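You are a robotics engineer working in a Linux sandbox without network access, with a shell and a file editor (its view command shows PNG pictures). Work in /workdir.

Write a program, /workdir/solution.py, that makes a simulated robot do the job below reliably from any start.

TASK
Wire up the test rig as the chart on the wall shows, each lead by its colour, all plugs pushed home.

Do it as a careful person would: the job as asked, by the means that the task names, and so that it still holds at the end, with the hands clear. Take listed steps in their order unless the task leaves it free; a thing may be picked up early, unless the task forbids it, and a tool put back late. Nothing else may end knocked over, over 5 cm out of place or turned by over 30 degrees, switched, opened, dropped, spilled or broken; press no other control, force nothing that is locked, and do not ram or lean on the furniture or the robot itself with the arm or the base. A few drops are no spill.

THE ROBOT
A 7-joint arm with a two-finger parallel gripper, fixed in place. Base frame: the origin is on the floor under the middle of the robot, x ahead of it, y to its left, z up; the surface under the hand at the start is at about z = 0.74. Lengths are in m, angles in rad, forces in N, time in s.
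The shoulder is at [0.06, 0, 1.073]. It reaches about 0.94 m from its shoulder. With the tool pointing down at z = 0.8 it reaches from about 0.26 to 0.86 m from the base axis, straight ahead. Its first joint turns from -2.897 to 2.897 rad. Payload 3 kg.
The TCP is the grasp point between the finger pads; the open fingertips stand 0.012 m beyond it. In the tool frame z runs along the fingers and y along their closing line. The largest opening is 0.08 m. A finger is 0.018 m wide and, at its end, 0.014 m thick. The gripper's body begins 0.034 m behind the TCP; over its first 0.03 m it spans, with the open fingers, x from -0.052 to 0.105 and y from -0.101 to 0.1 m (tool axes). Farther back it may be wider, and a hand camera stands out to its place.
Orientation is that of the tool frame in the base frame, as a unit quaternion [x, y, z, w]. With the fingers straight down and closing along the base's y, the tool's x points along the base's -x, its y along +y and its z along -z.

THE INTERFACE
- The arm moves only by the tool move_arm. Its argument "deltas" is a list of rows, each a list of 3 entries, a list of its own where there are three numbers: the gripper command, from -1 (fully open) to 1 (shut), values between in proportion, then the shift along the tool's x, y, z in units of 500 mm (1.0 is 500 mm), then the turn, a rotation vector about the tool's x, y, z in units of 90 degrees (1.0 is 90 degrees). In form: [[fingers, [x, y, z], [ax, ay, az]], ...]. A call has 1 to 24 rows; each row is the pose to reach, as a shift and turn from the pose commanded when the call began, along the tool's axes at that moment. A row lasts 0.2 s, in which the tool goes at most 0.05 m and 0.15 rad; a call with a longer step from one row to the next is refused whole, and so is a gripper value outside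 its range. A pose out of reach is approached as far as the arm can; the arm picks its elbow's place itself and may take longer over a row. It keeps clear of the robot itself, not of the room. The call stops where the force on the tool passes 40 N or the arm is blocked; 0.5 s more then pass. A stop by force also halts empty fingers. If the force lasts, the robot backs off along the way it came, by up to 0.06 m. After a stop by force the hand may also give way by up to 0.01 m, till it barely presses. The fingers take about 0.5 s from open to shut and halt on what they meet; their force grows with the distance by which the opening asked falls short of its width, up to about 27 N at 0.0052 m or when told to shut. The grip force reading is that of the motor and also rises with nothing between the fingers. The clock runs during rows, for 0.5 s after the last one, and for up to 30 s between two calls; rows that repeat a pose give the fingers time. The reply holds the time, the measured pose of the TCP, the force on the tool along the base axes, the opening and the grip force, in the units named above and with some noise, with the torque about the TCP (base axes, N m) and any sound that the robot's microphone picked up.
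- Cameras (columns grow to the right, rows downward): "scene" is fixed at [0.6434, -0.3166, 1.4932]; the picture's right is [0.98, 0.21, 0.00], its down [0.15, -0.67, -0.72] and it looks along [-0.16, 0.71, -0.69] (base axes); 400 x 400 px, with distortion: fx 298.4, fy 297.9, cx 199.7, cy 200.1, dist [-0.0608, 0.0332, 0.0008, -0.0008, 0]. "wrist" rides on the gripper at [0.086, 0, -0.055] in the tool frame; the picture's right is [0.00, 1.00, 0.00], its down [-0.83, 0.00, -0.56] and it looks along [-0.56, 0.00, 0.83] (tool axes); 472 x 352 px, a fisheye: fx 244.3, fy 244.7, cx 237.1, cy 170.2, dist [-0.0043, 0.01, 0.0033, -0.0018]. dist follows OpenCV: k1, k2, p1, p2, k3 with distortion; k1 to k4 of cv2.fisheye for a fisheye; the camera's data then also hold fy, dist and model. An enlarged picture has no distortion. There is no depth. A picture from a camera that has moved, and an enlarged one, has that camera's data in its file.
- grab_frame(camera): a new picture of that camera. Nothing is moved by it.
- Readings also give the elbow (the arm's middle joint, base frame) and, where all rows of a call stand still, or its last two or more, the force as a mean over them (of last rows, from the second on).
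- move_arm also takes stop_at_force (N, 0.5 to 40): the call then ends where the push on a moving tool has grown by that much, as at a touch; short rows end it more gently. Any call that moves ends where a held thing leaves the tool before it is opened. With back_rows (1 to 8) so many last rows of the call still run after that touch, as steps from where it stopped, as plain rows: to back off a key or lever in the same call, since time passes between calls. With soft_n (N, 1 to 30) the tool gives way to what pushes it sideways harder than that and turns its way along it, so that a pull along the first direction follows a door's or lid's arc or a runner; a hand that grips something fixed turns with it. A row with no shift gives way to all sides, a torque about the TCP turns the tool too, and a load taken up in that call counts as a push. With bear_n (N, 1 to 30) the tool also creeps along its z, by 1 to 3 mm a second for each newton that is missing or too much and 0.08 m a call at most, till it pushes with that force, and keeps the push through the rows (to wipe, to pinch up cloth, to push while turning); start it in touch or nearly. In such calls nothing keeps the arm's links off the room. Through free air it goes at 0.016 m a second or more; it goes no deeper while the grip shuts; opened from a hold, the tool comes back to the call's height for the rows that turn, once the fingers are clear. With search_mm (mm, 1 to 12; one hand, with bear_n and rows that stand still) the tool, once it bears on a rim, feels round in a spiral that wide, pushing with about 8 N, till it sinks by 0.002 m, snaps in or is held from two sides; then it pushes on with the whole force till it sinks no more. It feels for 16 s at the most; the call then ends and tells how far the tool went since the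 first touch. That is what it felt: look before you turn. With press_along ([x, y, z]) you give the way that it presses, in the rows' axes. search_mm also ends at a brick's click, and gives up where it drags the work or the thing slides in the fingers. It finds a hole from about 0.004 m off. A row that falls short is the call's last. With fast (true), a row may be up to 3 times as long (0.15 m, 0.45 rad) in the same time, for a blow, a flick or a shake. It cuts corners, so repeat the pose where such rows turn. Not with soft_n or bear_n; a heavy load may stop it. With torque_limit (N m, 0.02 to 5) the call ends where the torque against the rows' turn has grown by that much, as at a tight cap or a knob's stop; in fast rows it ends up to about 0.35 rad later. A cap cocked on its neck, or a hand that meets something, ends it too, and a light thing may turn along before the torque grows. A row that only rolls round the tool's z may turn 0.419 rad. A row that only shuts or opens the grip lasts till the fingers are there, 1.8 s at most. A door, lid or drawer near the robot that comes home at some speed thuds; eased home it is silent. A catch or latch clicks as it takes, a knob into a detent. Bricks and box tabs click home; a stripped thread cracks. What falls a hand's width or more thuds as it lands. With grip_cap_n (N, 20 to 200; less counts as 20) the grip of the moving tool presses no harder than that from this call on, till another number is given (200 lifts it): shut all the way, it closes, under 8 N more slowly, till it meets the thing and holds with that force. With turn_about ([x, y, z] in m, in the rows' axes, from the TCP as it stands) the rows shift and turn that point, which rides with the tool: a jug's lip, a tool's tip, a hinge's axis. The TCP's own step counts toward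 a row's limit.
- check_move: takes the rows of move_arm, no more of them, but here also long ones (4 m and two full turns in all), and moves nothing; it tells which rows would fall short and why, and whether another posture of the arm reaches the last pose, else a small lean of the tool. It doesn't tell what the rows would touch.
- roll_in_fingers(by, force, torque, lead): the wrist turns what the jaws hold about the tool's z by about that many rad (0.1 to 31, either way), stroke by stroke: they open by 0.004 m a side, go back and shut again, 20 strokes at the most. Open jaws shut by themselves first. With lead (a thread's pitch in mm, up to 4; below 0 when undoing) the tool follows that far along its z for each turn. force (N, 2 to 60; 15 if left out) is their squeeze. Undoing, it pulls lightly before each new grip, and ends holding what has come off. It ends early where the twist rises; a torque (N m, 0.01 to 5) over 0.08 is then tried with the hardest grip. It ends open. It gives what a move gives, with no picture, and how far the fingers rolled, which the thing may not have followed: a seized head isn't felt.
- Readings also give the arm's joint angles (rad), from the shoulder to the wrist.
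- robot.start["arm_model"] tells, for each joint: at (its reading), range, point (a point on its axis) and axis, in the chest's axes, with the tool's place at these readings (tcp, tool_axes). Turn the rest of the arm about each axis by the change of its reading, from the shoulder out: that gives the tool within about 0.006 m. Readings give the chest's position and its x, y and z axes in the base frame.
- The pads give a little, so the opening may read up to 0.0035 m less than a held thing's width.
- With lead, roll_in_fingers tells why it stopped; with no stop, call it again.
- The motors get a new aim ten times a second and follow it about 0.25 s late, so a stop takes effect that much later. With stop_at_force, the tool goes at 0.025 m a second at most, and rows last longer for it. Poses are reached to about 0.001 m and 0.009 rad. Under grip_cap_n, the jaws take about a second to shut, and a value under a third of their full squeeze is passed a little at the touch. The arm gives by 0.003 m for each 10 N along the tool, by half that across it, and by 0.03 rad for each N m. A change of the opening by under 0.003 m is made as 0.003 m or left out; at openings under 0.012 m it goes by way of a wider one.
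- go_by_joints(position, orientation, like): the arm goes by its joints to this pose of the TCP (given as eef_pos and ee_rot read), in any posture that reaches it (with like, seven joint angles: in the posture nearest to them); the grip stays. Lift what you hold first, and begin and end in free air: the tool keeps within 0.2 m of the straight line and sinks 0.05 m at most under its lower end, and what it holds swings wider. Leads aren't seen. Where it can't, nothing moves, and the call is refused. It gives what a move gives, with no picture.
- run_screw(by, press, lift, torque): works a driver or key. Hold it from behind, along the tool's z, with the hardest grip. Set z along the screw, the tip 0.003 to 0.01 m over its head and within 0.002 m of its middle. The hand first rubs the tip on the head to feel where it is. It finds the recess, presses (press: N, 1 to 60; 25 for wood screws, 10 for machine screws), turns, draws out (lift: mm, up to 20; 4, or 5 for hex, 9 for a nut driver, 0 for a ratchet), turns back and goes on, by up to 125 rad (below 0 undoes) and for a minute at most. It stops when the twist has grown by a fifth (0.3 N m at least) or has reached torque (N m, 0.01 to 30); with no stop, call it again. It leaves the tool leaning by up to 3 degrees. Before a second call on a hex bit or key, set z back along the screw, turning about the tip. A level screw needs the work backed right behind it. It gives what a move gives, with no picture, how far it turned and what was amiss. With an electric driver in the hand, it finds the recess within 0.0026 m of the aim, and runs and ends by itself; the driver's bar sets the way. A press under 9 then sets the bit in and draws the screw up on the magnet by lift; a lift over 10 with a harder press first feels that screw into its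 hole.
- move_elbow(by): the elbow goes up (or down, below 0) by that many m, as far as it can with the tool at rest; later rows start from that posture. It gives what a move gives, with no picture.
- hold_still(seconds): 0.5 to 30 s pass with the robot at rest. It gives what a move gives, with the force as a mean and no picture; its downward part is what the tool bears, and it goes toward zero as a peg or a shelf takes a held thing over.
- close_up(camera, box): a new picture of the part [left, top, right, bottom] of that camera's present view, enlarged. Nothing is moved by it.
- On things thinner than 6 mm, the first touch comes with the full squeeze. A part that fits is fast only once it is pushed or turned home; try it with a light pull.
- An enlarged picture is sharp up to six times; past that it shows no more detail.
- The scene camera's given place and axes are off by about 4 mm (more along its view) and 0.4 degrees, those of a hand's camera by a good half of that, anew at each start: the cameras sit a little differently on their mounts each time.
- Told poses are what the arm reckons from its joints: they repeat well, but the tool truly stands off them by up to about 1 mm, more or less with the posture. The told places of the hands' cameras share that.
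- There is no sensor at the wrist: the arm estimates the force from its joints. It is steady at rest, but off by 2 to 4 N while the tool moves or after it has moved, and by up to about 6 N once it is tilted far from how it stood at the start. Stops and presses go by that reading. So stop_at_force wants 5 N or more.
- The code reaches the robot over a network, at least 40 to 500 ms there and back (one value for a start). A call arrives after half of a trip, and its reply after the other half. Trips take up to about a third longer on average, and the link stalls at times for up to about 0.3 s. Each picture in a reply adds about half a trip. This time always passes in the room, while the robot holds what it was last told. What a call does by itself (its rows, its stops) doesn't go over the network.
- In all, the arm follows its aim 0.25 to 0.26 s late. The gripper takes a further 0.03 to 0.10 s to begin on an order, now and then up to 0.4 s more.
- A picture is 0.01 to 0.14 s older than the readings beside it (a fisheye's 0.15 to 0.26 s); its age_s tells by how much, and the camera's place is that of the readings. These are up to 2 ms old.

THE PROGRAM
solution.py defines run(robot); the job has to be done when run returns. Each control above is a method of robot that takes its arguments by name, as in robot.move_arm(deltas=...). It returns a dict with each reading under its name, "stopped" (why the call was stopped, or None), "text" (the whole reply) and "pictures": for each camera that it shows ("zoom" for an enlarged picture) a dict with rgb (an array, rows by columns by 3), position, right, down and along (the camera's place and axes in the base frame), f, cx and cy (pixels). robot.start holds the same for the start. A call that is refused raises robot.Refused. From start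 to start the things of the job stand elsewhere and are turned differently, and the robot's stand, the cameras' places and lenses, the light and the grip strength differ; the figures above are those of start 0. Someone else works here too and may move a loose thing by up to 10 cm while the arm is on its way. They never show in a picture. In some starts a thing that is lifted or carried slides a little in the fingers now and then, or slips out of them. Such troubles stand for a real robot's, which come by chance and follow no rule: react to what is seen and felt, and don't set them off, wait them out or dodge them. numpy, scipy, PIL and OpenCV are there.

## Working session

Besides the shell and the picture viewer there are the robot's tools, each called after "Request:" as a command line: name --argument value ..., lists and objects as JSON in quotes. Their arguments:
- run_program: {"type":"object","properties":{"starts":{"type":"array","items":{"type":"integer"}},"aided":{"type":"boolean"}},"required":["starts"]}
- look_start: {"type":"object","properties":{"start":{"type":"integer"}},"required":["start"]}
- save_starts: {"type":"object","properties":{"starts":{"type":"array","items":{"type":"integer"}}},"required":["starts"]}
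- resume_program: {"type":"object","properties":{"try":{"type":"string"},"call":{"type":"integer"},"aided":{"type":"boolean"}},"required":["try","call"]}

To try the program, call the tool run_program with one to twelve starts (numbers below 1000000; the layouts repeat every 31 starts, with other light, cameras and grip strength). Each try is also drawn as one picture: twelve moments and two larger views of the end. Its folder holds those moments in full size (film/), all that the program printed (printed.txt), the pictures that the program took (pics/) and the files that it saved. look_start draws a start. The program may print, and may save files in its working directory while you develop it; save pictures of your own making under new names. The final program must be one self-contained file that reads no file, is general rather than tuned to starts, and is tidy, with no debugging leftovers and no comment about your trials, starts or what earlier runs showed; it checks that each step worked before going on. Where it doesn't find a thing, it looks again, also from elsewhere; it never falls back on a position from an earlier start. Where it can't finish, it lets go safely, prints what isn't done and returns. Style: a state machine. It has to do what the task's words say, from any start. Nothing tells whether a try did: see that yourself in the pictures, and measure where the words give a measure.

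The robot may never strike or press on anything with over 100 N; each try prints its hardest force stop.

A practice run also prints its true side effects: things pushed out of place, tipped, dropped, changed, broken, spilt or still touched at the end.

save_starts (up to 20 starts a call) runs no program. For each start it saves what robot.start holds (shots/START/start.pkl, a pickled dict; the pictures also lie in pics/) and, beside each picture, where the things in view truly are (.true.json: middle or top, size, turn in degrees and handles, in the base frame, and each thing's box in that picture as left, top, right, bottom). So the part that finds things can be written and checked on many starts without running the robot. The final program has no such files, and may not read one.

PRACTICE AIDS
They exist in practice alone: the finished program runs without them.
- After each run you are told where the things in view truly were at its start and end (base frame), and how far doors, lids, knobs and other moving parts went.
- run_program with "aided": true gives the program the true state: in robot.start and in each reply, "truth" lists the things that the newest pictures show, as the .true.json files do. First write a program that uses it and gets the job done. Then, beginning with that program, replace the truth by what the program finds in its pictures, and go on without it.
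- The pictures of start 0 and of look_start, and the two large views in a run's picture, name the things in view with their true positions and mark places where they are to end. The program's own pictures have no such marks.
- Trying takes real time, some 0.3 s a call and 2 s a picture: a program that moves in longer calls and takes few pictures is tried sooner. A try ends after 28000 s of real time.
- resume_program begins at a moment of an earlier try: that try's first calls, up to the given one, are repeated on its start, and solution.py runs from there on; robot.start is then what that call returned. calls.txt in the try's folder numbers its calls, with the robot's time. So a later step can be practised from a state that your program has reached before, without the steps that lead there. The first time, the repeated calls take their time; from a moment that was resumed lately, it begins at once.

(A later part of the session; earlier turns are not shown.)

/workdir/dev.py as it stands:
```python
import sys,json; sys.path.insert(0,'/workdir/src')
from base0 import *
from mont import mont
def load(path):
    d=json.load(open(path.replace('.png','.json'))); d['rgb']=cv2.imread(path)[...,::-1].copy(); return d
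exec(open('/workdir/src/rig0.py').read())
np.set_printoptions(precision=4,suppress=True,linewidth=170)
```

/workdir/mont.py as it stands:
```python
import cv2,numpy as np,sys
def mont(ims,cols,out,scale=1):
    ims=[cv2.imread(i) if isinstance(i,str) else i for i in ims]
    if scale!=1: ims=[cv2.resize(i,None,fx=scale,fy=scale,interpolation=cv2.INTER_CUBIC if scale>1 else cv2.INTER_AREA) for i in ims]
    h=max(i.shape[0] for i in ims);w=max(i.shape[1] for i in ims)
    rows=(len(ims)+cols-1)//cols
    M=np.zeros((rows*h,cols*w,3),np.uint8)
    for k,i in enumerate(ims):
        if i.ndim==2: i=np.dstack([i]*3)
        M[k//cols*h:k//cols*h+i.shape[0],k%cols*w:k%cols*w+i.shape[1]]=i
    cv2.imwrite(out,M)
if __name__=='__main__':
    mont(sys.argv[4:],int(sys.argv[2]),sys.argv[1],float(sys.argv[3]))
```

View /workdir/v/a.png

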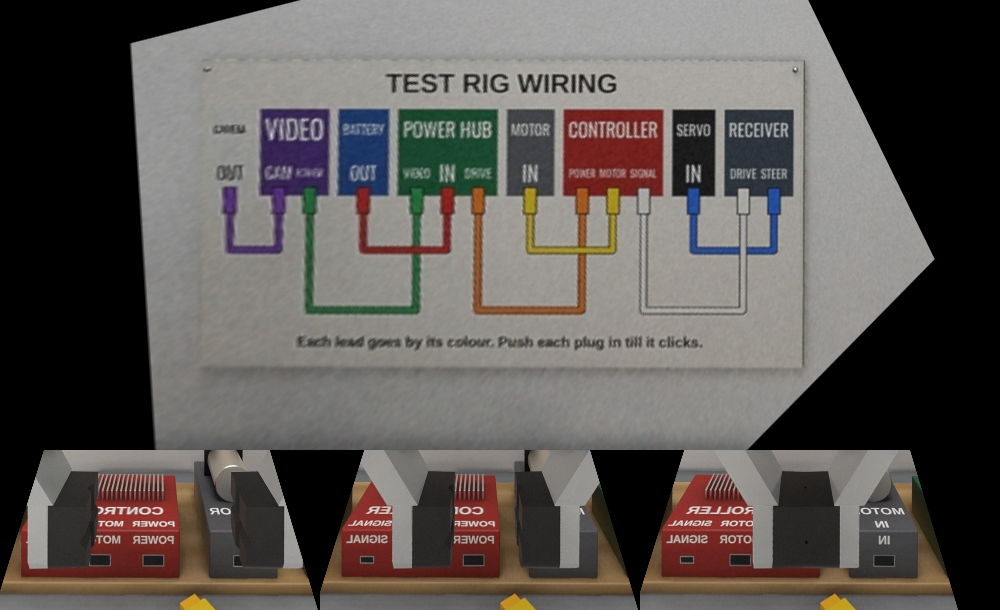

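```bash
cd /workdir; df -h . | tail -1; mkdir -p old; mv src/* old/; sed -i 's#/workdir/src#/workdir/old#g' dev.py
cat > src/10_geometry.py <<'E'
"""Wire up the test rig as its wall chart shows.

The program finds the rig, reads the chart and then takes the plugs one by one: it
inspects a plug, grips it, checks it in the hand, pushes it into its socket till it
snaps and looks whether it is home. Job holds the state machine.

Rig frame: origin on the table under the middle of the socket row, x into the
sockets, y to the left, z up. Hand frame: origin at the TCP, x away from the hand
camera, y along the closing line, z towards the wrist. Plug frame: origin in the
middle of the body, x towards the tip, y across its width. Units are m, rad and N.
"""
from collections import Counter, namedtuple
from itertools import product

import cv2
import numpy as np
from scipy.optimize import least_squares, minimize
from scipy.spatial.transform import Rotation

# ---------------------------------------------------------------- the equipment

# Cross-sections are (width, height, corner radius).
Kind = namedtuple("Kind", "body tip tip_length tip_paint hole")
ROUND = Kind((0.011, 0.011, 0.0025), (0.0055, 0.0055, 0.0027), 0.0095, None, (0.0066, 0.0066, 0.0033))
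WIDE = Kind((0.018, 0.011, 0.001), (0.0138, 0.0066, 0.0005), 0.008, "amber", (0.0148, 0.0074, 0.0))
SMALL = Kind((0.013, 0.010, 0.001), (0.008, 0.003, 0.0005), 0.0075, "black", (0.0092, 0.004, 0.0))
BODY_HALF, BOOT_LENGTH = 0.012, 0.010
CORD_LENGTH, CORD_THICKNESS = 0.29, 0.004

HUES = {"red": 2, "orange": 22, "amber": 39, "yellow": 49, "green": 137, "blue": 218, "purple": 272}
LEAD_HUES = tuple(name for name in HUES if name != "amber")

# The units from left to right: paint (if it is a bright one), width and sockets.
UNITS = ((None, 0.044, (ROUND,)), ("purple", 0.080, (ROUND, ROUND)), ("blue", 0.056, (WIDE,)),
         ("green", 0.120, (ROUND, WIDE, WIDE)), (None, 0.052, (WIDE,)),
         ("red", 0.120, (WIDE, WIDE, SMALL)), (None, 0.046, (SMALL,)), (None, 0.080, (SMALL, SMALL)))
UNIT_GAP, UNIT_DEPTH, UNIT_TOP, ROW_HALF = 0.022, 0.085, 0.044, 0.377
SOCKET_PITCH, SOCKET_HEIGHT = 0.040, 0.023
BOARD_FRONT, BOARD_TOP = -0.005, 0.010
TABLE_HEIGHT, TABLE_FRONT, TABLE_HALF, WALL = 0.74, -0.32, 0.43, 0.17

# Boxes that the hand keeps out of, as (lowest corner, highest corner).
FIXTURES = (((BOARD_FRONT, -0.4, -1), (WALL, 0.4, BOARD_TOP)),
            ((0.0, -0.385, -1), (WALL, 0.385, UNIT_TOP + 0.002)),
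            ((0.022, -0.385, -1), (WALL, 0.385, 0.081)),   # fittings on the units
            ((0.035, 0.225, -1), (0.07, 0.257, 0.115)),    # aerials
            ((0.035, -0.382, -1), (0.07, -0.35, 0.115)),
            ((WALL - 0.03, -2, -1), (2, 2, 2)),
            ((-2, -2, -1), (2, -0.5, 0.12)),               # the bench next door
            ((-2, -2, -1), (2, 2, 0.0)))

SHOULDER = np.array([0.06, 0.0, 1.073])
ARM_LENGTH, WRIST_ABOVE, WRIST_ASIDE = 0.7175, 0.2068, 0.088
SWING_RANGE = (-1.9, 2.4)
FINGER_HALF, FINGER_THICKNESS, FINGER_END, PAD_THICKNESS = 0.009, 0.014, 0.0125, 0.0095
MAX_OPENING = 0.08

Socket = namedtuple("Socket", "y kind")


def lay_out_row():
    """The sockets from left to right, and (middle, width) of each brightly painted unit."""
    sockets, painted, edge = [], {}, ROW_HALF
    for paint, width, kinds in UNITS:
        middle = edge - width / 2
        if paint:
            painted[paint] = (middle, width)
        sockets += [Socket(middle + ((len(kinds) - 1) / 2 - i) * SOCKET_PITCH, kind)
                    for i, kind in enumerate(kinds)]
        edge -= width + UNIT_GAP
    return sockets, painted


SOCKETS, PAINTED_UNITS = lay_out_row()

# ---------------------------------------------------------------- geometry

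norm = np.linalg.norm


def wrap(angle):
    return (angle + np.pi) % (2 * np.pi) - np.pi


def ramp(value, zero, one):
    return np.clip((value - zero) / (one - zero), 0, 1)


def points(x, y, z):
    return np.stack(np.broadcast_arrays(x, y, z), -1).astype(float)


def attitude(yaw, pitch=0.0, roll=0.0):
    """A rotation matrix; a positive pitch raises the x axis."""
    return Rotation.from_euler("ZYX", [yaw, -pitch, roll]).as_matrix()


class Pose:
    """A place and an attitude. Calling it maps points out of its own frame."""

    def __init__(self, p=(0, 0, 0), R=np.eye(3)):
        self.p, self.R = np.array(p, float), R

    def __call__(self, local):
        return np.asarray(local) @ self.R.T + self.p

    def __mul__(self, other):
        return Pose(self(other.p), self.R @ other.R)

    def inverse(self):
        return Pose(-self.p @ self.R, self.R.T)

    def shifted(self, x=0.0, y=0.0, z=0.0):
        return Pose(self.p + (x, y, z), self.R)

    def varied(self, change):
        """This pose after a shift and a turn along its own axes."""
        return self * Pose(change[:3], Rotation.from_rotvec(change[3:]).as_matrix())

    def angle_to(self, other):
        return np.arccos(np.clip((np.sum(self.R * other.R) - 1) / 2, -1, 1))

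    @property
    def yaw(self):
        return np.arctan2(self.R[1, 0], self.R[0, 0])

    @property
    def pitch(self):
        return np.arcsin(np.clip(self.R[2, 0], -1, 1))

    @property
    def roll(self):
        return np.arctan2(self.R[2, 1], self.R[2, 2])


def home_pose(socket):
    """The pose of a plug that is pushed home."""
    return Pose((-BODY_HALF, socket.y, SOCKET_HEIGHT))


def ring(x, width, height, radius):
    """The corners of a rounded rectangle across the x axis."""
    angles = (np.arange(4)[:, None] * 90 + [1, 30, 60, 89]).ravel() * np.pi / 180
    c, s = np.cos(angles), np.sin(angles)
    return points(x, np.sign(c) * (width / 2 - radius) + radius * c,
                  np.sign(s) * (height / 2 - radius) + radius * s)


def plug_parts(kind):
    """The corners of a plug's three convex parts: body, boot and tip."""
    end = BODY_HALF - 0.0002
    return (np.vstack([ring(-end, *kind.body), ring(end, *kind.body)]),
            np.vstack([ring(-BODY_HALF, 0.0074, 0.0074, 0.0037),
                       ring(-BODY_HALF - BOOT_LENGTH, 0.0052, 0.0052, 0.0026)]),
            np.vstack([ring(BODY_HALF, *kind.tip), ring(BODY_HALF + kind.tip_length, *kind.tip)]))


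PLUG_PARTS = {kind: plug_parts(kind) for kind in (ROUND, WIDE, SMALL)}

E
cat > src/20_pictures.py <<'E'
# ---------------------------------------------------------------- pictures


def sample(image, pixels, outside=0.0):
    """An image's values at an array of pixel positions."""
    flat = np.clip(pixels, -9, 9999).astype(np.float32).reshape(-1, 2)
    rows = np.vstack([flat, np.zeros((1024 - len(flat) % 1024, 2), np.float32)]).reshape(-1, 1024, 2)
    values = cv2.remap(np.asarray(image, np.float32), rows, None, cv2.INTER_LINEAR, borderValue=(outside,) * 4)
    return values.reshape(-1, *image.shape[2:])[:len(flat)].reshape(pixels.shape[:-1] + image.shape[2:])


def blur(image, sigma):
    return cv2.GaussianBlur(np.asarray(image, np.float32), (0, 0), sigma)


def morph(mask, operation, size, shape=cv2.MORPH_ELLIPSE):
    return cv2.morphologyEx(mask.astype(np.uint8), operation, cv2.getStructuringElement(shape, (size, size))) > 0


def outline(pixels):
    """The convex outline of some pixels: the indices of its corners and its outward normals."""
    order = cv2.convexHull(pixels.astype(np.float32), returnPoints=False)[:, 0]
    sides = np.roll(pixels[order], -1, 0) - pixels[order]
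    return order, sides[:, ::-1] * (1, -1) / (norm(sides, axis=1, keepdims=True) + 1e-9)


def depth_inside(corners, pixels):
    """How far pixels lie inside the convex outline of the corners."""
    order, normals = outline(corners)
    return (np.sum(corners[order] * normals, 1) - pixels @ normals.T).min(-1)


def hue_maps(rgb):
    """How colourful each pixel of a white-balanced picture is, and how much of each hue it has."""
    rgb = np.asarray(rgb, np.float32)
    hue = cv2.cvtColor(rgb, cv2.COLOR_RGB2HSV)[..., 0]
    colourful = ramp(np.ptp(rgb, axis=2) / (rgb.max(2) + 0.15), 0.2, 0.36)
    off = np.array([np.abs((hue - centre + 180) % 360 - 180) for centre in HUES.values()])
    share = ramp(off - off.min(0), 4, 0) * ramp(off, 32, 22)
    return colourful, dict(zip(HUES, share * colourful))


class View:
    """A picture and its camera, whose pose is given in the frame that to_frame leads to."""

    def __init__(self, picture, to_frame=Pose(), mount_error=(0, 0, 0)):
        self.rgb = np.asarray(picture["rgb"], np.float32)
        axes = np.array([picture["right"], picture["down"], picture["along"]], float).T
        self.pose = to_frame * Pose(picture["position"], Rotation.from_matrix(axes).as_matrix()) * Pose(mount_error)
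        self.focal = np.array([picture["f"], picture.get("fy", picture["f"])])
        self.centre = np.array([picture["cx"], picture["cy"]])
        self.model, self.dist = picture.get("model"), picture.get("dist")

    def project(self, places):
        q = (np.asarray(places) - self.pose.p) @ self.pose.R
        if self.model == "fisheye":
            radius = np.maximum(norm(q[..., :2], axis=-1, keepdims=True), 1e-9)
            angle = np.arctan2(radius, q[..., 2:])
            flat = q[..., :2] / radius * angle * np.polyval([*self.dist[::-1], 1], angle ** 2)
        else:
            flat = q[..., :2] / np.maximum(q[..., 2:], 1e-3)
            if self.dist is not None:
                k1, k2, p1, p2, k3 = self.dist
                r2, tangential = np.sum(flat ** 2, -1, keepdims=True), np.array([p2, p1])
                flat = flat * (np.polyval([k3, k2, k1, 1], r2) + 2 * (flat @ tangential)[..., None]) + r2 * tangential
        return flat * self.focal + self.centre

    def at(self, image, places, outside=0.0):
        return sample(image, self.project(places), outside)

    def shows(self, places):
        return self.at(np.ones(self.rgb.shape[:2]), places) > 0.99

    def rays(self):
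        """The direction of each pixel of a picture without distortion."""
        rows, columns = np.indices(self.rgb.shape[:2])
        flat = (np.stack([columns, rows], -1) - self.centre) / self.focal
        return points(flat[..., 0], flat[..., 1], 1) @ self.pose.R.T

    def silhouette(self, solids):
        """A mask of the pixels that convex solids cover, each given by its corners."""
        mask = np.zeros(self.rgb.shape[:2], np.uint8)
        for corners in solids:
            cv2.fillConvexPoly(mask, cv2.convexHull(np.clip(self.project(corners), -9999, 9999).astype(np.int32)), 1)
        return mask > 0

    def classify(self, table_rgb, distance, known_solids):
        """Sort the pixels of a close-up, given in the rig frame, by their paint."""
        rgb = blur(self.rgb / table_rgb, 0.7)
        colourful, self.paint = hue_maps(rgb)
        rays = self.rays()
        ground = self.pose.p + rays * self.pose.p[2] / np.maximum(-rays[..., 2:], 1e-3)
        self.hidden = self.silhouette(known_solids)
        self.before_rig = (ground[..., 0] < BOARD_FRONT - 0.001) & ~self.hidden
        table = self.before_rig & (ground[..., 0] > TABLE_FRONT + 0.006) & (abs(ground[..., 1]) < TABLE_HALF - 0.006)

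        light = rgb.max(2) + 0.02
        coarse, grey = light[::4, ::4], (table & (colourful < 0.1))[::4, ::4]
        sigma, bare = min(0.012 / distance * self.focal[0] / 4, 25), grey
        for _ in range(3):
            level = (blur(coarse * bare, sigma) + 0.002) / (blur(bare, sigma) + 0.002)
            bare = grey & (coarse > 0.75 * level) & (coarse < 1.15 * level)
        contrast = np.log(light / cv2.resize(level, light.shape[::-1]))

        self.paint["white"] = ramp(contrast, 0.12, 0.26) * (1 - colourful)
        self.paint["black"] = ramp(contrast, -0.5, -0.85) * (1 - colourful)
        self.edges = dict(self.paint, white=2.5 * ramp(contrast, -0.45, 0.55) * (1 - colourful),
                          black=1.5 * ramp(contrast, -0.25, -1.2))
        self.things = np.max(list(self.paint.values()), 0) * self.before_rig

    def foreign(self, colour):
        """Where leads of other colours than this one show in front of the table."""
        alike = {colour, "yellow"} if colour == "orange" else {colour}
        others = np.max([self.paint[name] for name in (*LEAD_HUES, "white") if name != colour], 0)
        return np.clip(others - self.paint[colour] - self.paint["amber"], 0, 1) * self.before_rig


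# ---------------------------------------------------------------- hand camera, rig and chart


def find_mount_error(view, opening):
    """How far the hand camera sits off its told place, along its own axes, or None.

    The view is given in the hand frame. Its marks are the two points at the fingers'
    ends where the black pads meet the white fingers.
    """
    step, mark_y, mark_z = 0.0001, opening / 2 + PAD_THICKNESS, -0.010
    ys, zs = mark_y + np.arange(-0.015, 0.015, step), np.arange(0.018, -0.026, -step)
    seen = []
    for side in (-1, 1):
        face = view.at(view.rgb, points(-FINGER_HALF, side * ys, zs[:, None]))
        white, black = cv2.blur(face.min(2), (20, 1)), cv2.blur(face.max(2), (20, 1))
        seam = np.log((white[:, 26:] + 10) / (black[:, :-26] + 10))
        steady = cv2.erode(seam, np.ones((110, 1), np.uint8), borderValue=0)
        row, column = np.unravel_index(steady.argmax(), steady.shape)
        if steady[row, column] < 0.4:
            return None
        rise = np.diff(face[row - 50:row + 50, column:column + 26].mean((0, 2)))
        rise = np.maximum(rise - 0.3 * rise.max(), 0)
        across = white[row:, column + 26] - black[row:, column]
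        end = np.argmax(across < 0.5 * np.median(across[:50]))
        seen.append((-FINGER_HALF, side * (np.average(ys[column:column + 25], weights=rise) + step / 2), zs[row + end]))
    if abs(seen[0][2] - seen[1][2]) > 0.0015:
        return None
    marks = points(-FINGER_HALF, [-mark_y, mark_y], mark_z)
    rays = seen - view.pose.p
    error = least_squares(lambda shift: np.cross(marks - view.pose(shift), rays).ravel() * 1e4, np.zeros(3)).x
    return error if norm(error) < 0.02 else None


def find_rig(view):
    """The rig's rough pose in the base frame, from its painted units, or None."""
    _, paint = hue_maps(blur(view.rgb / np.median(view.rgb, (0, 1)), 0.7))
    step = 0.005
    xs, ys = np.arange(-0.8, 1.3, step), np.arange(-1.2, 1.2, step)
    plane = points(xs, ys[:, None], TABLE_HEIGHT + UNIT_TOP)
    blobs = {}
    for name in PAINTED_UNITS:
        top = view.at(paint[name], plane)
        blobs[name] = np.sqrt(np.maximum(blur(top, 3) - blur(top, 12), 0))
    in_reach = norm(plane[..., :2] - SHOULDER[:2], axis=-1) < 0.9
    guesses = []
    for yaw in np.radians(np.arange(-140, 141, 2)):
        votes = 0
        for name, (middle, _) in PAINTED_UNITS.items():
            dx, dy, _ = attitude(yaw) @ (UNIT_DEPTH / 2, middle, 0) / step
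            votes = votes + cv2.warpAffine(blobs[name], np.float32([[1, 0, -dx], [0, 1, -dy]]), (len(xs), len(ys)))
        row, column = np.unravel_index(np.argmax(votes * in_reach), votes.shape)
        guesses.append((votes[row, column], xs[column], ys[row], yaw))

    def covers(place):
        rig, shares = Pose((*place[:2], TABLE_HEIGHT), attitude(place[2])), []
        for name, (middle, width) in PAINTED_UNITS.items():
            corners = view.project(rig(box((0, middle - width / 2, BOARD_TOP), (UNIT_DEPTH, middle + width / 2, UNIT_TOP))))
            pixels = np.stack(np.meshgrid(*np.linspace(corners.min(0) - 2, corners.max(0) + 2, 50).T), -1)
            weights = ramp(depth_inside(corners, pixels), -1, 1) + 1e-9
            shares.append(np.average(sample(paint[name], pixels), weights=weights))
        return np.array(shares)

    guess = np.array(max(guesses)[1:])
    simplex = guess + np.vstack([np.zeros(3), np.diag([0.008, 0.008, 0.03])])
    best = minimize(lambda place: -covers(place).mean(), guess, method="Nelder-Mead",
                    options={"initial_simplex": simplex, "xatol": 5e-4, "fatol": 1e-3}).x
    return Pose((*best[:2], TABLE_HEIGHT), attitude(best[2])) if np.sum(covers(best) > 0.3) >= 3 else None


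def find_socket(view, socket, doubt):
    """A point on the line of sight to an empty socket, a dark hole in a light rim, or None."""
    step = 0.00015
    width, height, radius = socket.kind.hole
    half_y, half_z, margin = (int(size / step) for size in (width / 2 + 0.0012, height / 2 + 0.0012, doubt))
    dy = np.abs(np.arange(-half_y, half_y + 1)) * step - width / 2 + radius
    dz = np.abs(np.arange(-half_z, half_z + 1))[:, None] * step - height / 2 + radius
    beyond = np.hypot(np.maximum(dy, 0), np.maximum(dz, 0)) + np.minimum(np.maximum(dy, dz), 0) - radius
    bands = (np.exp(-((beyond - 0.0003) / 0.00025) ** 2), np.exp(-((beyond + 0.0004) / 0.0003) ** 2), beyond < -0.0005)
    bands = [np.float32(band / band.sum()) for band in bands]
    ys = socket.y + np.arange(-half_y - margin, half_y + margin + 1) * step
    zs = SOCKET_HEIGHT + np.arange(-half_z - margin, half_z + margin + 1) * step
    best_score, best = 0.13, None
    for x in np.arange(-int(doubt / 0.004), int(doubt / 0.004) + 1) * 0.004:
        face = view.at(view.rgb.min(2), points(x, ys, zs[:, None]))
        rim, lip, core = (cv2.matchTemplate(np.sqrt(face), band, cv2.TM_CCORR) for band in bands)
        uneven = np.sqrt(np.maximum(cv2.matchTemplate(face, bands[0], cv2.TM_CCORR) - rim ** 2, 0))
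        score = (rim - np.maximum(lip, core) - uneven) / (rim + 1)
        row, column = np.unravel_index(score.argmax(), score.shape)
        if score[row, column] > best_score:
            best_score, best = score[row, column], np.array([x, ys[column + half_y], zs[row + half_z]])
    return best


def fit_rig(rig, sightings):
    """The rig pose that suits the lines of sight (socket, eye, point), all in the base frame."""
    local = np.array([(0, socket.y, SOCKET_HEIGHT) for socket, _, _ in sightings])
    eyes = np.array([eye for _, eye, _ in sightings])
    rays = np.array([(point - eye) / norm(point - eye) for _, eye, point in sightings])

    def misses(place):
        off = np.cross(Pose(place[:3], attitude(place[3]))(local) - eyes, rays)
        return np.r_[off.ravel() / 0.0004, (place[2] - TABLE_HEIGHT) / 0.001, (place[3] - rig.yaw) / 0.05]

    place = least_squares(misses, [*rig.p, rig.yaw], loss="soft_l1", x_scale=0.001).x
    return Pose(place[:3], attitude(place[3]))


def read_chart(views, table_rgb):
    """The colour that the chart gives each socket, or None if it doesn't make sense."""
    ys, zs = np.arange(0.45, -0.45, -0.001), np.arange(0.45, 0.12, -0.001)
    wall = points(WALL, ys, zs[:, None])
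    _, paint = hue_maps(np.max([view.at(view.rgb, wall) for view in views], 0) / table_rgb)
    blocks = []
    for name, (middle, _) in PAINTED_UNITS.items():
        solid = morph(morph(paint[name] > 0.5, cv2.MORPH_CLOSE, 13, cv2.MORPH_RECT), cv2.MORPH_OPEN, 21, cv2.MORPH_RECT)
        count, labels, stats, _ = cv2.connectedComponentsWithStats(solid.astype(np.uint8))
        if count < 2:
            return None
        rows, columns = np.nonzero(labels == 1 + stats[1:, cv2.CC_STAT_AREA].argmax())
        blocks.append((middle, (columns.min() + columns.max()) / 2, rows.max()))
    middles, columns, feet = np.array(blocks).T
    to_column, row = np.polyfit(middles, columns, 1), int(np.median(feet))
    wiring = {}
    for socket in SOCKETS:
        patch = np.stack(np.meshgrid(np.polyval(to_column, socket.y) + np.arange(-2, 3), row + np.arange(5, 15)), -1)
        share, colour = max((sample(paint[name], patch).mean(), name) for name in LEAD_HUES)
        wiring[socket] = colour if share > 0.3 else "white"
    ends = Counter((colour, socket.kind) for socket, colour in wiring.items())
    return wiring if set(ends.values()) == {2} and len(ends) == len(set(wiring.values())) else None


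E
python3 - <<'E'
s=open('/workdir/src/20_pictures.py').read().replace('''        alike = {colour, "yellow"} if colour == "orange" else {colour}\n''','');open('/workdir/src/20_pictures.py','w').write(s)
s=open('/workdir/src/10_geometry.py').read().replace('''def attitude(''','''def box(low, high):
    return np.array(list(product(*zip(low, high))), float)


def attitude(''');open('/workdir/src/10_geometry.py','w').write(s)
E
cat > src/30_plugs.py <<'E'
# ---------------------------------------------------------------- plugs in pictures

# match is the share of the plug's outline that was found where the pose puts it.
Plug = namedtuple("Plug", "colour kind pose match")

# How freely a fit may shift and turn a plug along and about its own axes.
LYING = np.array([0.01, 0.01, 0.0003, 0.01, 0.02, 0.3])
ON_EDGE = np.array([0.01, 0.0003, 0.01, 0.01, 0.3, 0.02])
ANYHOW = np.array([0.01, 0.01, 0.005, 0.2, 0.2, 0.3])
GRIPPED = np.array([0.002, 0.001, 0.0006, 0.005, 0.1, 0.01])
SEATED = np.array([0.005, 0.001, 0.0001, 0.005, 0.01, 0.01])


def contour(view, plug):
    """For each part: its paint, points of its visible outline (plug frame) and their normals in the picture."""
    parts = PLUG_PARTS[plug.kind]
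    corners = [view.project(plug.pose(part)) for part in parts]
    eye = plug.pose.inverse()(view.pose.p)[0]
    nearer = {1: eye < -BODY_HALF, 2: eye > BODY_HALF}
    for index, paint in enumerate((plug.colour, "black", plug.kind.tip_paint)):
        if paint is None:
            continue
        order, normals = outline(corners[index])
        starts, ends = parts[index][order], parts[index][np.roll(order, -1)]
        lengths = norm(np.roll(corners[index][order], -1, 0) - corners[index][order], axis=1) + 1e-9
        count = 20 if index else 56
        along = (np.arange(count) + 0.5) / count * lengths.sum()
        side = np.searchsorted(np.cumsum(lengths), along)
        back = (np.cumsum(lengths)[side] - along) / lengths[side]
        local = ends[side] + (starts - ends)[side] * back[:, None]
        pixels = view.project(plug.pose(local))
        visible = np.all((pixels > 2) & (pixels < np.array(view.rgb.shape[1::-1]) - 3), 1)
        covers = [k for k in nearer if nearer[k]] if index == 0 else [] if nearer[index] else [0]
        for k in covers:
            visible &= depth_inside(corners[k], pixels) < -1
        yield index, paint, local[visible], normals[side][visible]


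def measure_edges(view, plug, reach, foreign):
    """Seek a plug's edges across its outline.

    Returns for each point of the outline its part, the edge's offset and strength, whether
    another lead hides it, and how the offset changes with the plug's shift and turn.
    """
    offsets = np.linspace(-reach, reach, 41)
    metre = view.focal[0] / max(view.pose.inverse()(plug.pose.p)[2], 0.02)
    lip = max(0.0004 * metre, 1.2)
    found = []
    for index, paint, local, normals in contour(view, plug):
        pixels = view.project(plug.pose(local))
        line = pixels[:, None] + normals[:, None] * offsets[:, None] * metre
        out = normals[:, None] * lip
        inner, outer = (sum(sample(view.edges[paint], line + sign * k * out) for k in (0.35, 1)) / 2 for sign in (-1, 1))
        fall = (inner - outer) * (1 - sample(foreign, line + 1.5 * out, 1.0))
        best = np.argmax(np.tanh(1.5 * fall) * (1 - 0.35 * (offsets / reach) ** 2), 1)
        slope = np.stack([np.sum((view.project(plug.pose(local + axis * 1e-4)) - pixels) * normals, 1)
                          for axis in np.eye(3)], 1) / (1e-4 * metre)
        hidden = np.maximum(sample(foreign, pixels - out[:, 0]), sample(foreign, pixels + 1.5 * out[:, 0])) > 0.4
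        found.append((np.full(len(local), index), offsets[best], ramp(fall[np.arange(len(local)), best], 0.1, 0.35),
                      hidden, np.hstack([slope, np.cross(local, slope)])))
    return [np.concatenate(column) for column in zip(*found)]


def outline_match(view, plug, foreign):
    """The share of a plug's outline that lies on edges of the picture."""
    part, offset, strength, hidden, _ = measure_edges(view, plug, 0.002, foreign)
    hit = np.where(hidden, 0.5, strength * ramp(np.abs(offset), 0.0011, 0.0005))
    body, ends = hit[part == 0], hit[part > 0]
    return 0.65 * body.sum() / max(len(body), 40) + 0.35 * ends.sum() / max(len(ends), 10)


def fit_plug(views, guesses, freedom, reach=0.004):
    """Fit each guess at a plug to the edges in the views; returns the one that matches best."""
    foreign = [view.foreign(guesses[0].colour) for view in views]
    fits = []
    for guess in guesses:
        plug, change = guess, np.zeros(6)
        for span in np.geomspace(reach, 0.001, 7):
            edges = [measure_edges(view, plug, span, mask) for view, mask in zip(views, foreign)]
            _, offset, strength, _, slope = (np.concatenate(column) for column in zip(*edges))
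            step = np.zeros(6)
            for _ in range(3):
                weight = strength / (1 + ((offset - slope @ step) / (0.3 * span)) ** 2) / 0.001 ** 2
                step = np.linalg.solve(slope.T * weight @ slope + np.diag(freedom ** -2.0),
                                       slope.T * weight @ offset - change / freedom ** 2)
            change = change + step
            plug = guess._replace(pose=guess.pose.varied(change))
        match = np.mean([outline_match(view, plug, mask) for view, mask in zip(views, foreign)])
        fits.append(plug._replace(match=match))
    return max(fits, key=lambda plug: plug.match)


def distinct(plugs):
    """The plugs, best match first, without those that repeat a better one."""
    kept = []
    for plug in sorted(plugs, key=lambda plug: -plug.match):
        if all(norm(plug.pose.p - other.pose.p) > 0.0095 for other in kept):
            kept.append(plug)
    return kept


def find_plugs(view, colour, kind, middle, radius):
    """The loose plugs of one colour that lie round a place on the table."""
    width, height, _ = kind.body
    span = np.arange(-radius, radius, 0.001)
    plane = points(middle[0] + span[:, None], middle[1] + span, 0.7 * height)
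    own = view.paint[colour] * view.before_rig
    foreign = view.foreign(colour)
    mask = view.at(own, plane) > 0.5
    mask |= morph(mask, cv2.MORPH_CLOSE, 9) & (view.at(foreign, plane) > 0.2)
    thick = cv2.distanceTransform(morph(mask, cv2.MORPH_CLOSE, 3).astype(np.uint8), cv2.DIST_L2, 3) > 3.6
    places = plane[::2, ::2][thick[::2, ::2]]
    places = places[(places[:, 0] > TABLE_FRONT - 0.01) & (np.abs(places[:, 1]) < TABLE_HALF + 0.01)]
    places = places[::len(places) // 800 + 1]
    if not len(places):
        return []

    yaws = np.radians(np.arange(0, 360, 10))
    turns = np.array([attitude(yaw) for yaw in yaws])

    def share(image, xs, ys):
        local = points(np.array(xs)[:, None], ys, 0).reshape(-1, 3)
        return view.at(image, places[:, None, None] + local @ turns.transpose(0, 2, 1)).mean(-1)

    lengthwise = np.linspace(-0.010, 0.010, 5)
    score = (2 * share(own + 0.7 * foreign, lengthwise, np.array([-0.36, 0, 0.36]) * width)
             + share(view.paint["black"] * view.before_rig + 0.4 * foreign, [-0.015, -0.0175, -0.020], [-0.001, 0.001])
             + 0.5 * share(own, [-0.025, -0.028], [0])
             - share(own, lengthwise, [-width / 2 - 0.004, width / 2 + 0.004])
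             - 0.5 * share(own, [0.016, 0.024], [-0.002, 0.002]))
    plugs = []
    while score.max() > 1.5 and len(plugs) < 4:
        k, turn = np.unravel_index(score.argmax(), score.shape)
        x, y, _ = places[k]
        plug = fit_plug([view], [Plug(colour, kind, Pose((x, y, height / 2), turns[turn]), 0)], LYING)
        if plug.match < 0.85 and width > height:
            on_edge = Plug(colour, kind, Pose((x, y, width / 2), attitude(yaws[turn], 0, np.pi / 2)), 0)
            plug = max(plug, fit_plug([view], [on_edge], ON_EDGE), key=lambda fit: fit.match)
        if plug.match < 0.7:
            plug = max(plug, fit_plug([view], [plug], ANYHOW), key=lambda fit: fit.match)
        plugs.append(plug)
        off = (places - places[k]) @ turns[turn]
        score[(np.abs(off[:, 0]) < 0.02) & (np.abs(off[:, 1]) < width / 2 + 0.003)] = 0
    return distinct(plug for plug in plugs if plug.match > 0.45)


def find_clutter(views, plug):
    """What lies round a plug, as far as the views agree on it.

    Returns square millimetres of the table, in the plug's level frame, under things that lie
    flat, under things that stand as high as the plug or higher, and under other plugs.
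    """
    span = np.arange(-0.048, 0.0485, 0.001)
    x, y = np.meshgrid(span, span, indexing="ij")
    level = Pose((*plug.pose.p[:2], 0), attitude(plug.pose.yaw))
    space = level(points(x[..., None], y[..., None], np.r_[0.002, np.arange(0.008, 0.031, 0.002)]))
    possible, seen = True, 0
    for view in views:
        itself = view.silhouette(plug.pose(part) for part in PLUG_PARTS[plug.kind])
        border = int(0.0012 * view.focal[0] / norm(plug.pose.p - view.pose.p))
        other = np.where(morph(itself, cv2.MORPH_DILATE, 2 * border + 1), view.foreign(plug.colour), view.things)
        pixels = view.project(space)
        possible = possible & (sample(np.maximum(view.things, view.hidden | itself), pixels, 1.0) > 0.5)
        seen = seen + (sample(other, pixels) > 0.5)
    filled = possible & (seen >= 2)
    own_cord = (x < -BODY_HALF - BOOT_LENGTH) & (np.abs(y) < 0.004)
    high = filled[..., 1:].any(-1)
    cells = np.stack([x, y], -1)
    return (cells[morph(filled[..., 0], cv2.MORPH_OPEN, 2) & ~own_cord], cells[high & ~own_cord],
            cells[morph(filled[..., 1], cv2.MORPH_OPEN, 9)])


E
```

```text
/dev/vda        252G  1.5G   80G   2% /
```

```bash
cd /workdir && ls && wc src/* && cat src/10_geometry.py
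```

```text
dev.py
exp
mont.py
old
pics
runs
shots
solution.py
src
start0
t1.py
t2.py
t3.py
t4.py
v
  163   817  6224 src/10_geometry.py
  247  1589 13415 src/20_pictures.py
  172  1178  9206 src/30_plugs.py
  582  3584 28845 total
"""Wire up the test rig as its wall chart shows.

The program finds the rig, reads the chart and then takes the plugs one by one: it
inspects a plug, grips it, checks it in the hand, pushes it into its socket till it
snaps and looks whether it is home. Job holds the state machine.

Rig frame: origin on the table under the middle of the socket row, x into the
sockets, y to the left, z up. Hand frame: origin at the TCP, x away from the hand
camera, y along the closing line, z towards the wrist. Plug frame: origin in the
middle of the body, x towards the tip, y across its width. Units are m, rad and N.
"""
from collections import Counter, namedtuple
from itertools import product

import cv2
import numpy as np
from scipy.optimize import least_squares, minimize
from scipy.spatial.transform import Rotation

# ---------------------------------------------------------------- the equipment

# Cross-sections are (width, height, corner radius).
Kind = namedtuple("Kind", "body tip tip_length tip_paint hole")
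ROUND = Kind((0.011, 0.011, 0.0025), (0.0055, 0.0055, 0.0027), 0.0095, None, (0.0066, 0.0066, 0.0033))
WIDE = Kind((0.018, 0.011, 0.001), (0.0138, 0.0066, 0.0005), 0.008, "amber", (0.0148, 0.0074, 0.0))
SMALL = Kind((0.013, 0.010, 0.001), (0.008, 0.003, 0.0005), 0.0075, "black", (0.0092, 0.004, 0.0))
BODY_HALF, BOOT_LENGTH = 0.012, 0.010
CORD_LENGTH, CORD_THICKNESS = 0.29, 0.004

HUES = {"red": 2, "orange": 22, "amber": 39, "yellow": 49, "green": 137, "blue": 218, "purple": 272}
LEAD_HUES = tuple(name for name in HUES if name != "amber")

# The units from left to right: paint (if it is a bright one), width and sockets.
UNITS = ((None, 0.044, (ROUND,)), ("purple", 0.080, (ROUND, ROUND)), ("blue", 0.056, (WIDE,)),
         ("green", 0.120, (ROUND, WIDE, WIDE)), (None, 0.052, (WIDE,)),
         ("red", 0.120, (WIDE, WIDE, SMALL)), (None, 0.046, (SMALL,)), (None, 0.080, (SMALL, SMALL)))
UNIT_GAP, UNIT_DEPTH, UNIT_TOP, ROW_HALF = 0.022, 0.085, 0.044, 0.377
SOCKET_PITCH, SOCKET_HEIGHT = 0.040, 0.023
BOARD_FRONT, BOARD_TOP = -0.005, 0.010
TABLE_HEIGHT, TABLE_FRONT, TABLE_HALF, WALL = 0.74, -0.32, 0.43, 0.17

# Boxes that the hand keeps out of, as (lowest corner, highest corner).
FIXTURES = (((BOARD_FRONT, -0.4, -1), (WALL, 0.4, BOARD_TOP)),
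            ((0.0, -0.385, -1), (WALL, 0.385, UNIT_TOP + 0.002)),
            ((0.022, -0.385, -1), (WALL, 0.385, 0.081)),   # fittings on the units
            ((0.035, 0.225, -1), (0.07, 0.257, 0.115)),    # aerials
            ((0.035, -0.382, -1), (0.07, -0.35, 0.115)),
            ((WALL - 0.03, -2, -1), (2, 2, 2)),
            ((-2, -2, -1), (2, -0.5, 0.12)),               # the bench next door
            ((-2, -2, -1), (2, 2, 0.0)))

SHOULDER = np.array([0.06, 0.0, 1.073])
ARM_LENGTH, WRIST_ABOVE, WRIST_ASIDE = 0.7175, 0.2068, 0.088
SWING_RANGE = (-1.9, 2.4)
FINGER_HALF, FINGER_THICKNESS, FINGER_END, PAD_THICKNESS = 0.009, 0.014, 0.0125, 0.0095
MAX_OPENING = 0.08

Socket = namedtuple("Socket", "y kind")


def lay_out_row():
    """The sockets from left to right, and (middle, width) of each brightly painted unit."""
    sockets, painted, edge = [], {}, ROW_HALF
    for paint, width, kinds in UNITS:
        middle = edge - width / 2
        if paint:
            painted[paint] = (middle, width)
        sockets += [Socket(middle + ((len(kinds) - 1) / 2 - i) * SOCKET_PITCH, kind)
                    for i, kind in enumerate(kinds)]
        edge -= width + UNIT_GAP
    return sockets, painted


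SOCKETS, PAINTED_UNITS = lay_out_row()

# ---------------------------------------------------------------- geometry

norm = np.linalg.norm


def wrap(angle):
    return (angle + np.pi) % (2 * np.pi) - np.pi


def ramp(value, zero, one):
    return np.clip((value - zero) / (one - zero), 0, 1)


def points(x, y, z):
    return np.stack(np.broadcast_arrays(x, y, z), -1).astype(float)


def box(low, high):
    return np.array(list(product(*zip(low, high))), float)


def attitude(yaw, pitch=0.0, roll=0.0):
    """A rotation matrix; a positive pitch raises the x axis."""
    return Rotation.from_euler("ZYX", [yaw, -pitch, roll]).as_matrix()


class Pose:
    """A place and an attitude. Calling it maps points out of its own frame."""

    def __init__(self, p=(0, 0, 0), R=np.eye(3)):
        self.p, self.R = np.array(p, float), R

    def __call__(self, local):
        return np.asarray(local) @ self.R.T + self.p

    def __mul__(self, other):
        return Pose(self(other.p), self.R @ other.R)

    def inverse(self):
        return Pose(-self.p @ self.R, self.R.T)

    def shifted(self, x=0.0, y=0.0, z=0.0):
        return Pose(self.p + (x, y, z), self.R)

    def varied(self, change):
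        """This pose after a shift and a turn along its own axes."""
        return self * Pose(change[:3], Rotation.from_rotvec(change[3:]).as_matrix())

    def angle_to(self, other):
        return np.arccos(np.clip((np.sum(self.R * other.R) - 1) / 2, -1, 1))

    @property
    def yaw(self):
        return np.arctan2(self.R[1, 0], self.R[0, 0])

    @property
    def pitch(self):
        return np.arcsin(np.clip(self.R[2, 0], -1, 1))

    @property
    def roll(self):
        return np.arctan2(self.R[2, 1], self.R[2, 2])


def home_pose(socket):
    """The pose of a plug that is pushed home."""
    return Pose((-BODY_HALF, socket.y, SOCKET_HEIGHT))


def ring(x, width, height, radius):
    """The corners of a rounded rectangle across the x axis."""
    angles = (np.arange(4)[:, None] * 90 + [1, 30, 60, 89]).ravel() * np.pi / 180
    c, s = np.cos(angles), np.sin(angles)
    return points(x, np.sign(c) * (width / 2 - radius) + radius * c,
                  np.sign(s) * (height / 2 - radius) + radius * s)


def plug_parts(kind):
    """The corners of a plug's three convex parts: body, boot and tip."""
    end = BODY_HALF - 0.0002
    return (np.vstack([ring(-end, *kind.body), ring(end, *kind.body)]),
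            np.vstack([ring(-BODY_HALF, 0.0074, 0.0074, 0.0037),
                       ring(-BODY_HALF - BOOT_LENGTH, 0.0052, 0.0052, 0.0026)]),
            np.vstack([ring(BODY_HALF, *kind.tip), ring(BODY_HALF + kind.tip_length, *kind.tip)]))


PLUG_PARTS = {kind: plug_parts(kind) for kind in (ROUND, WIDE, SMALL)}
```

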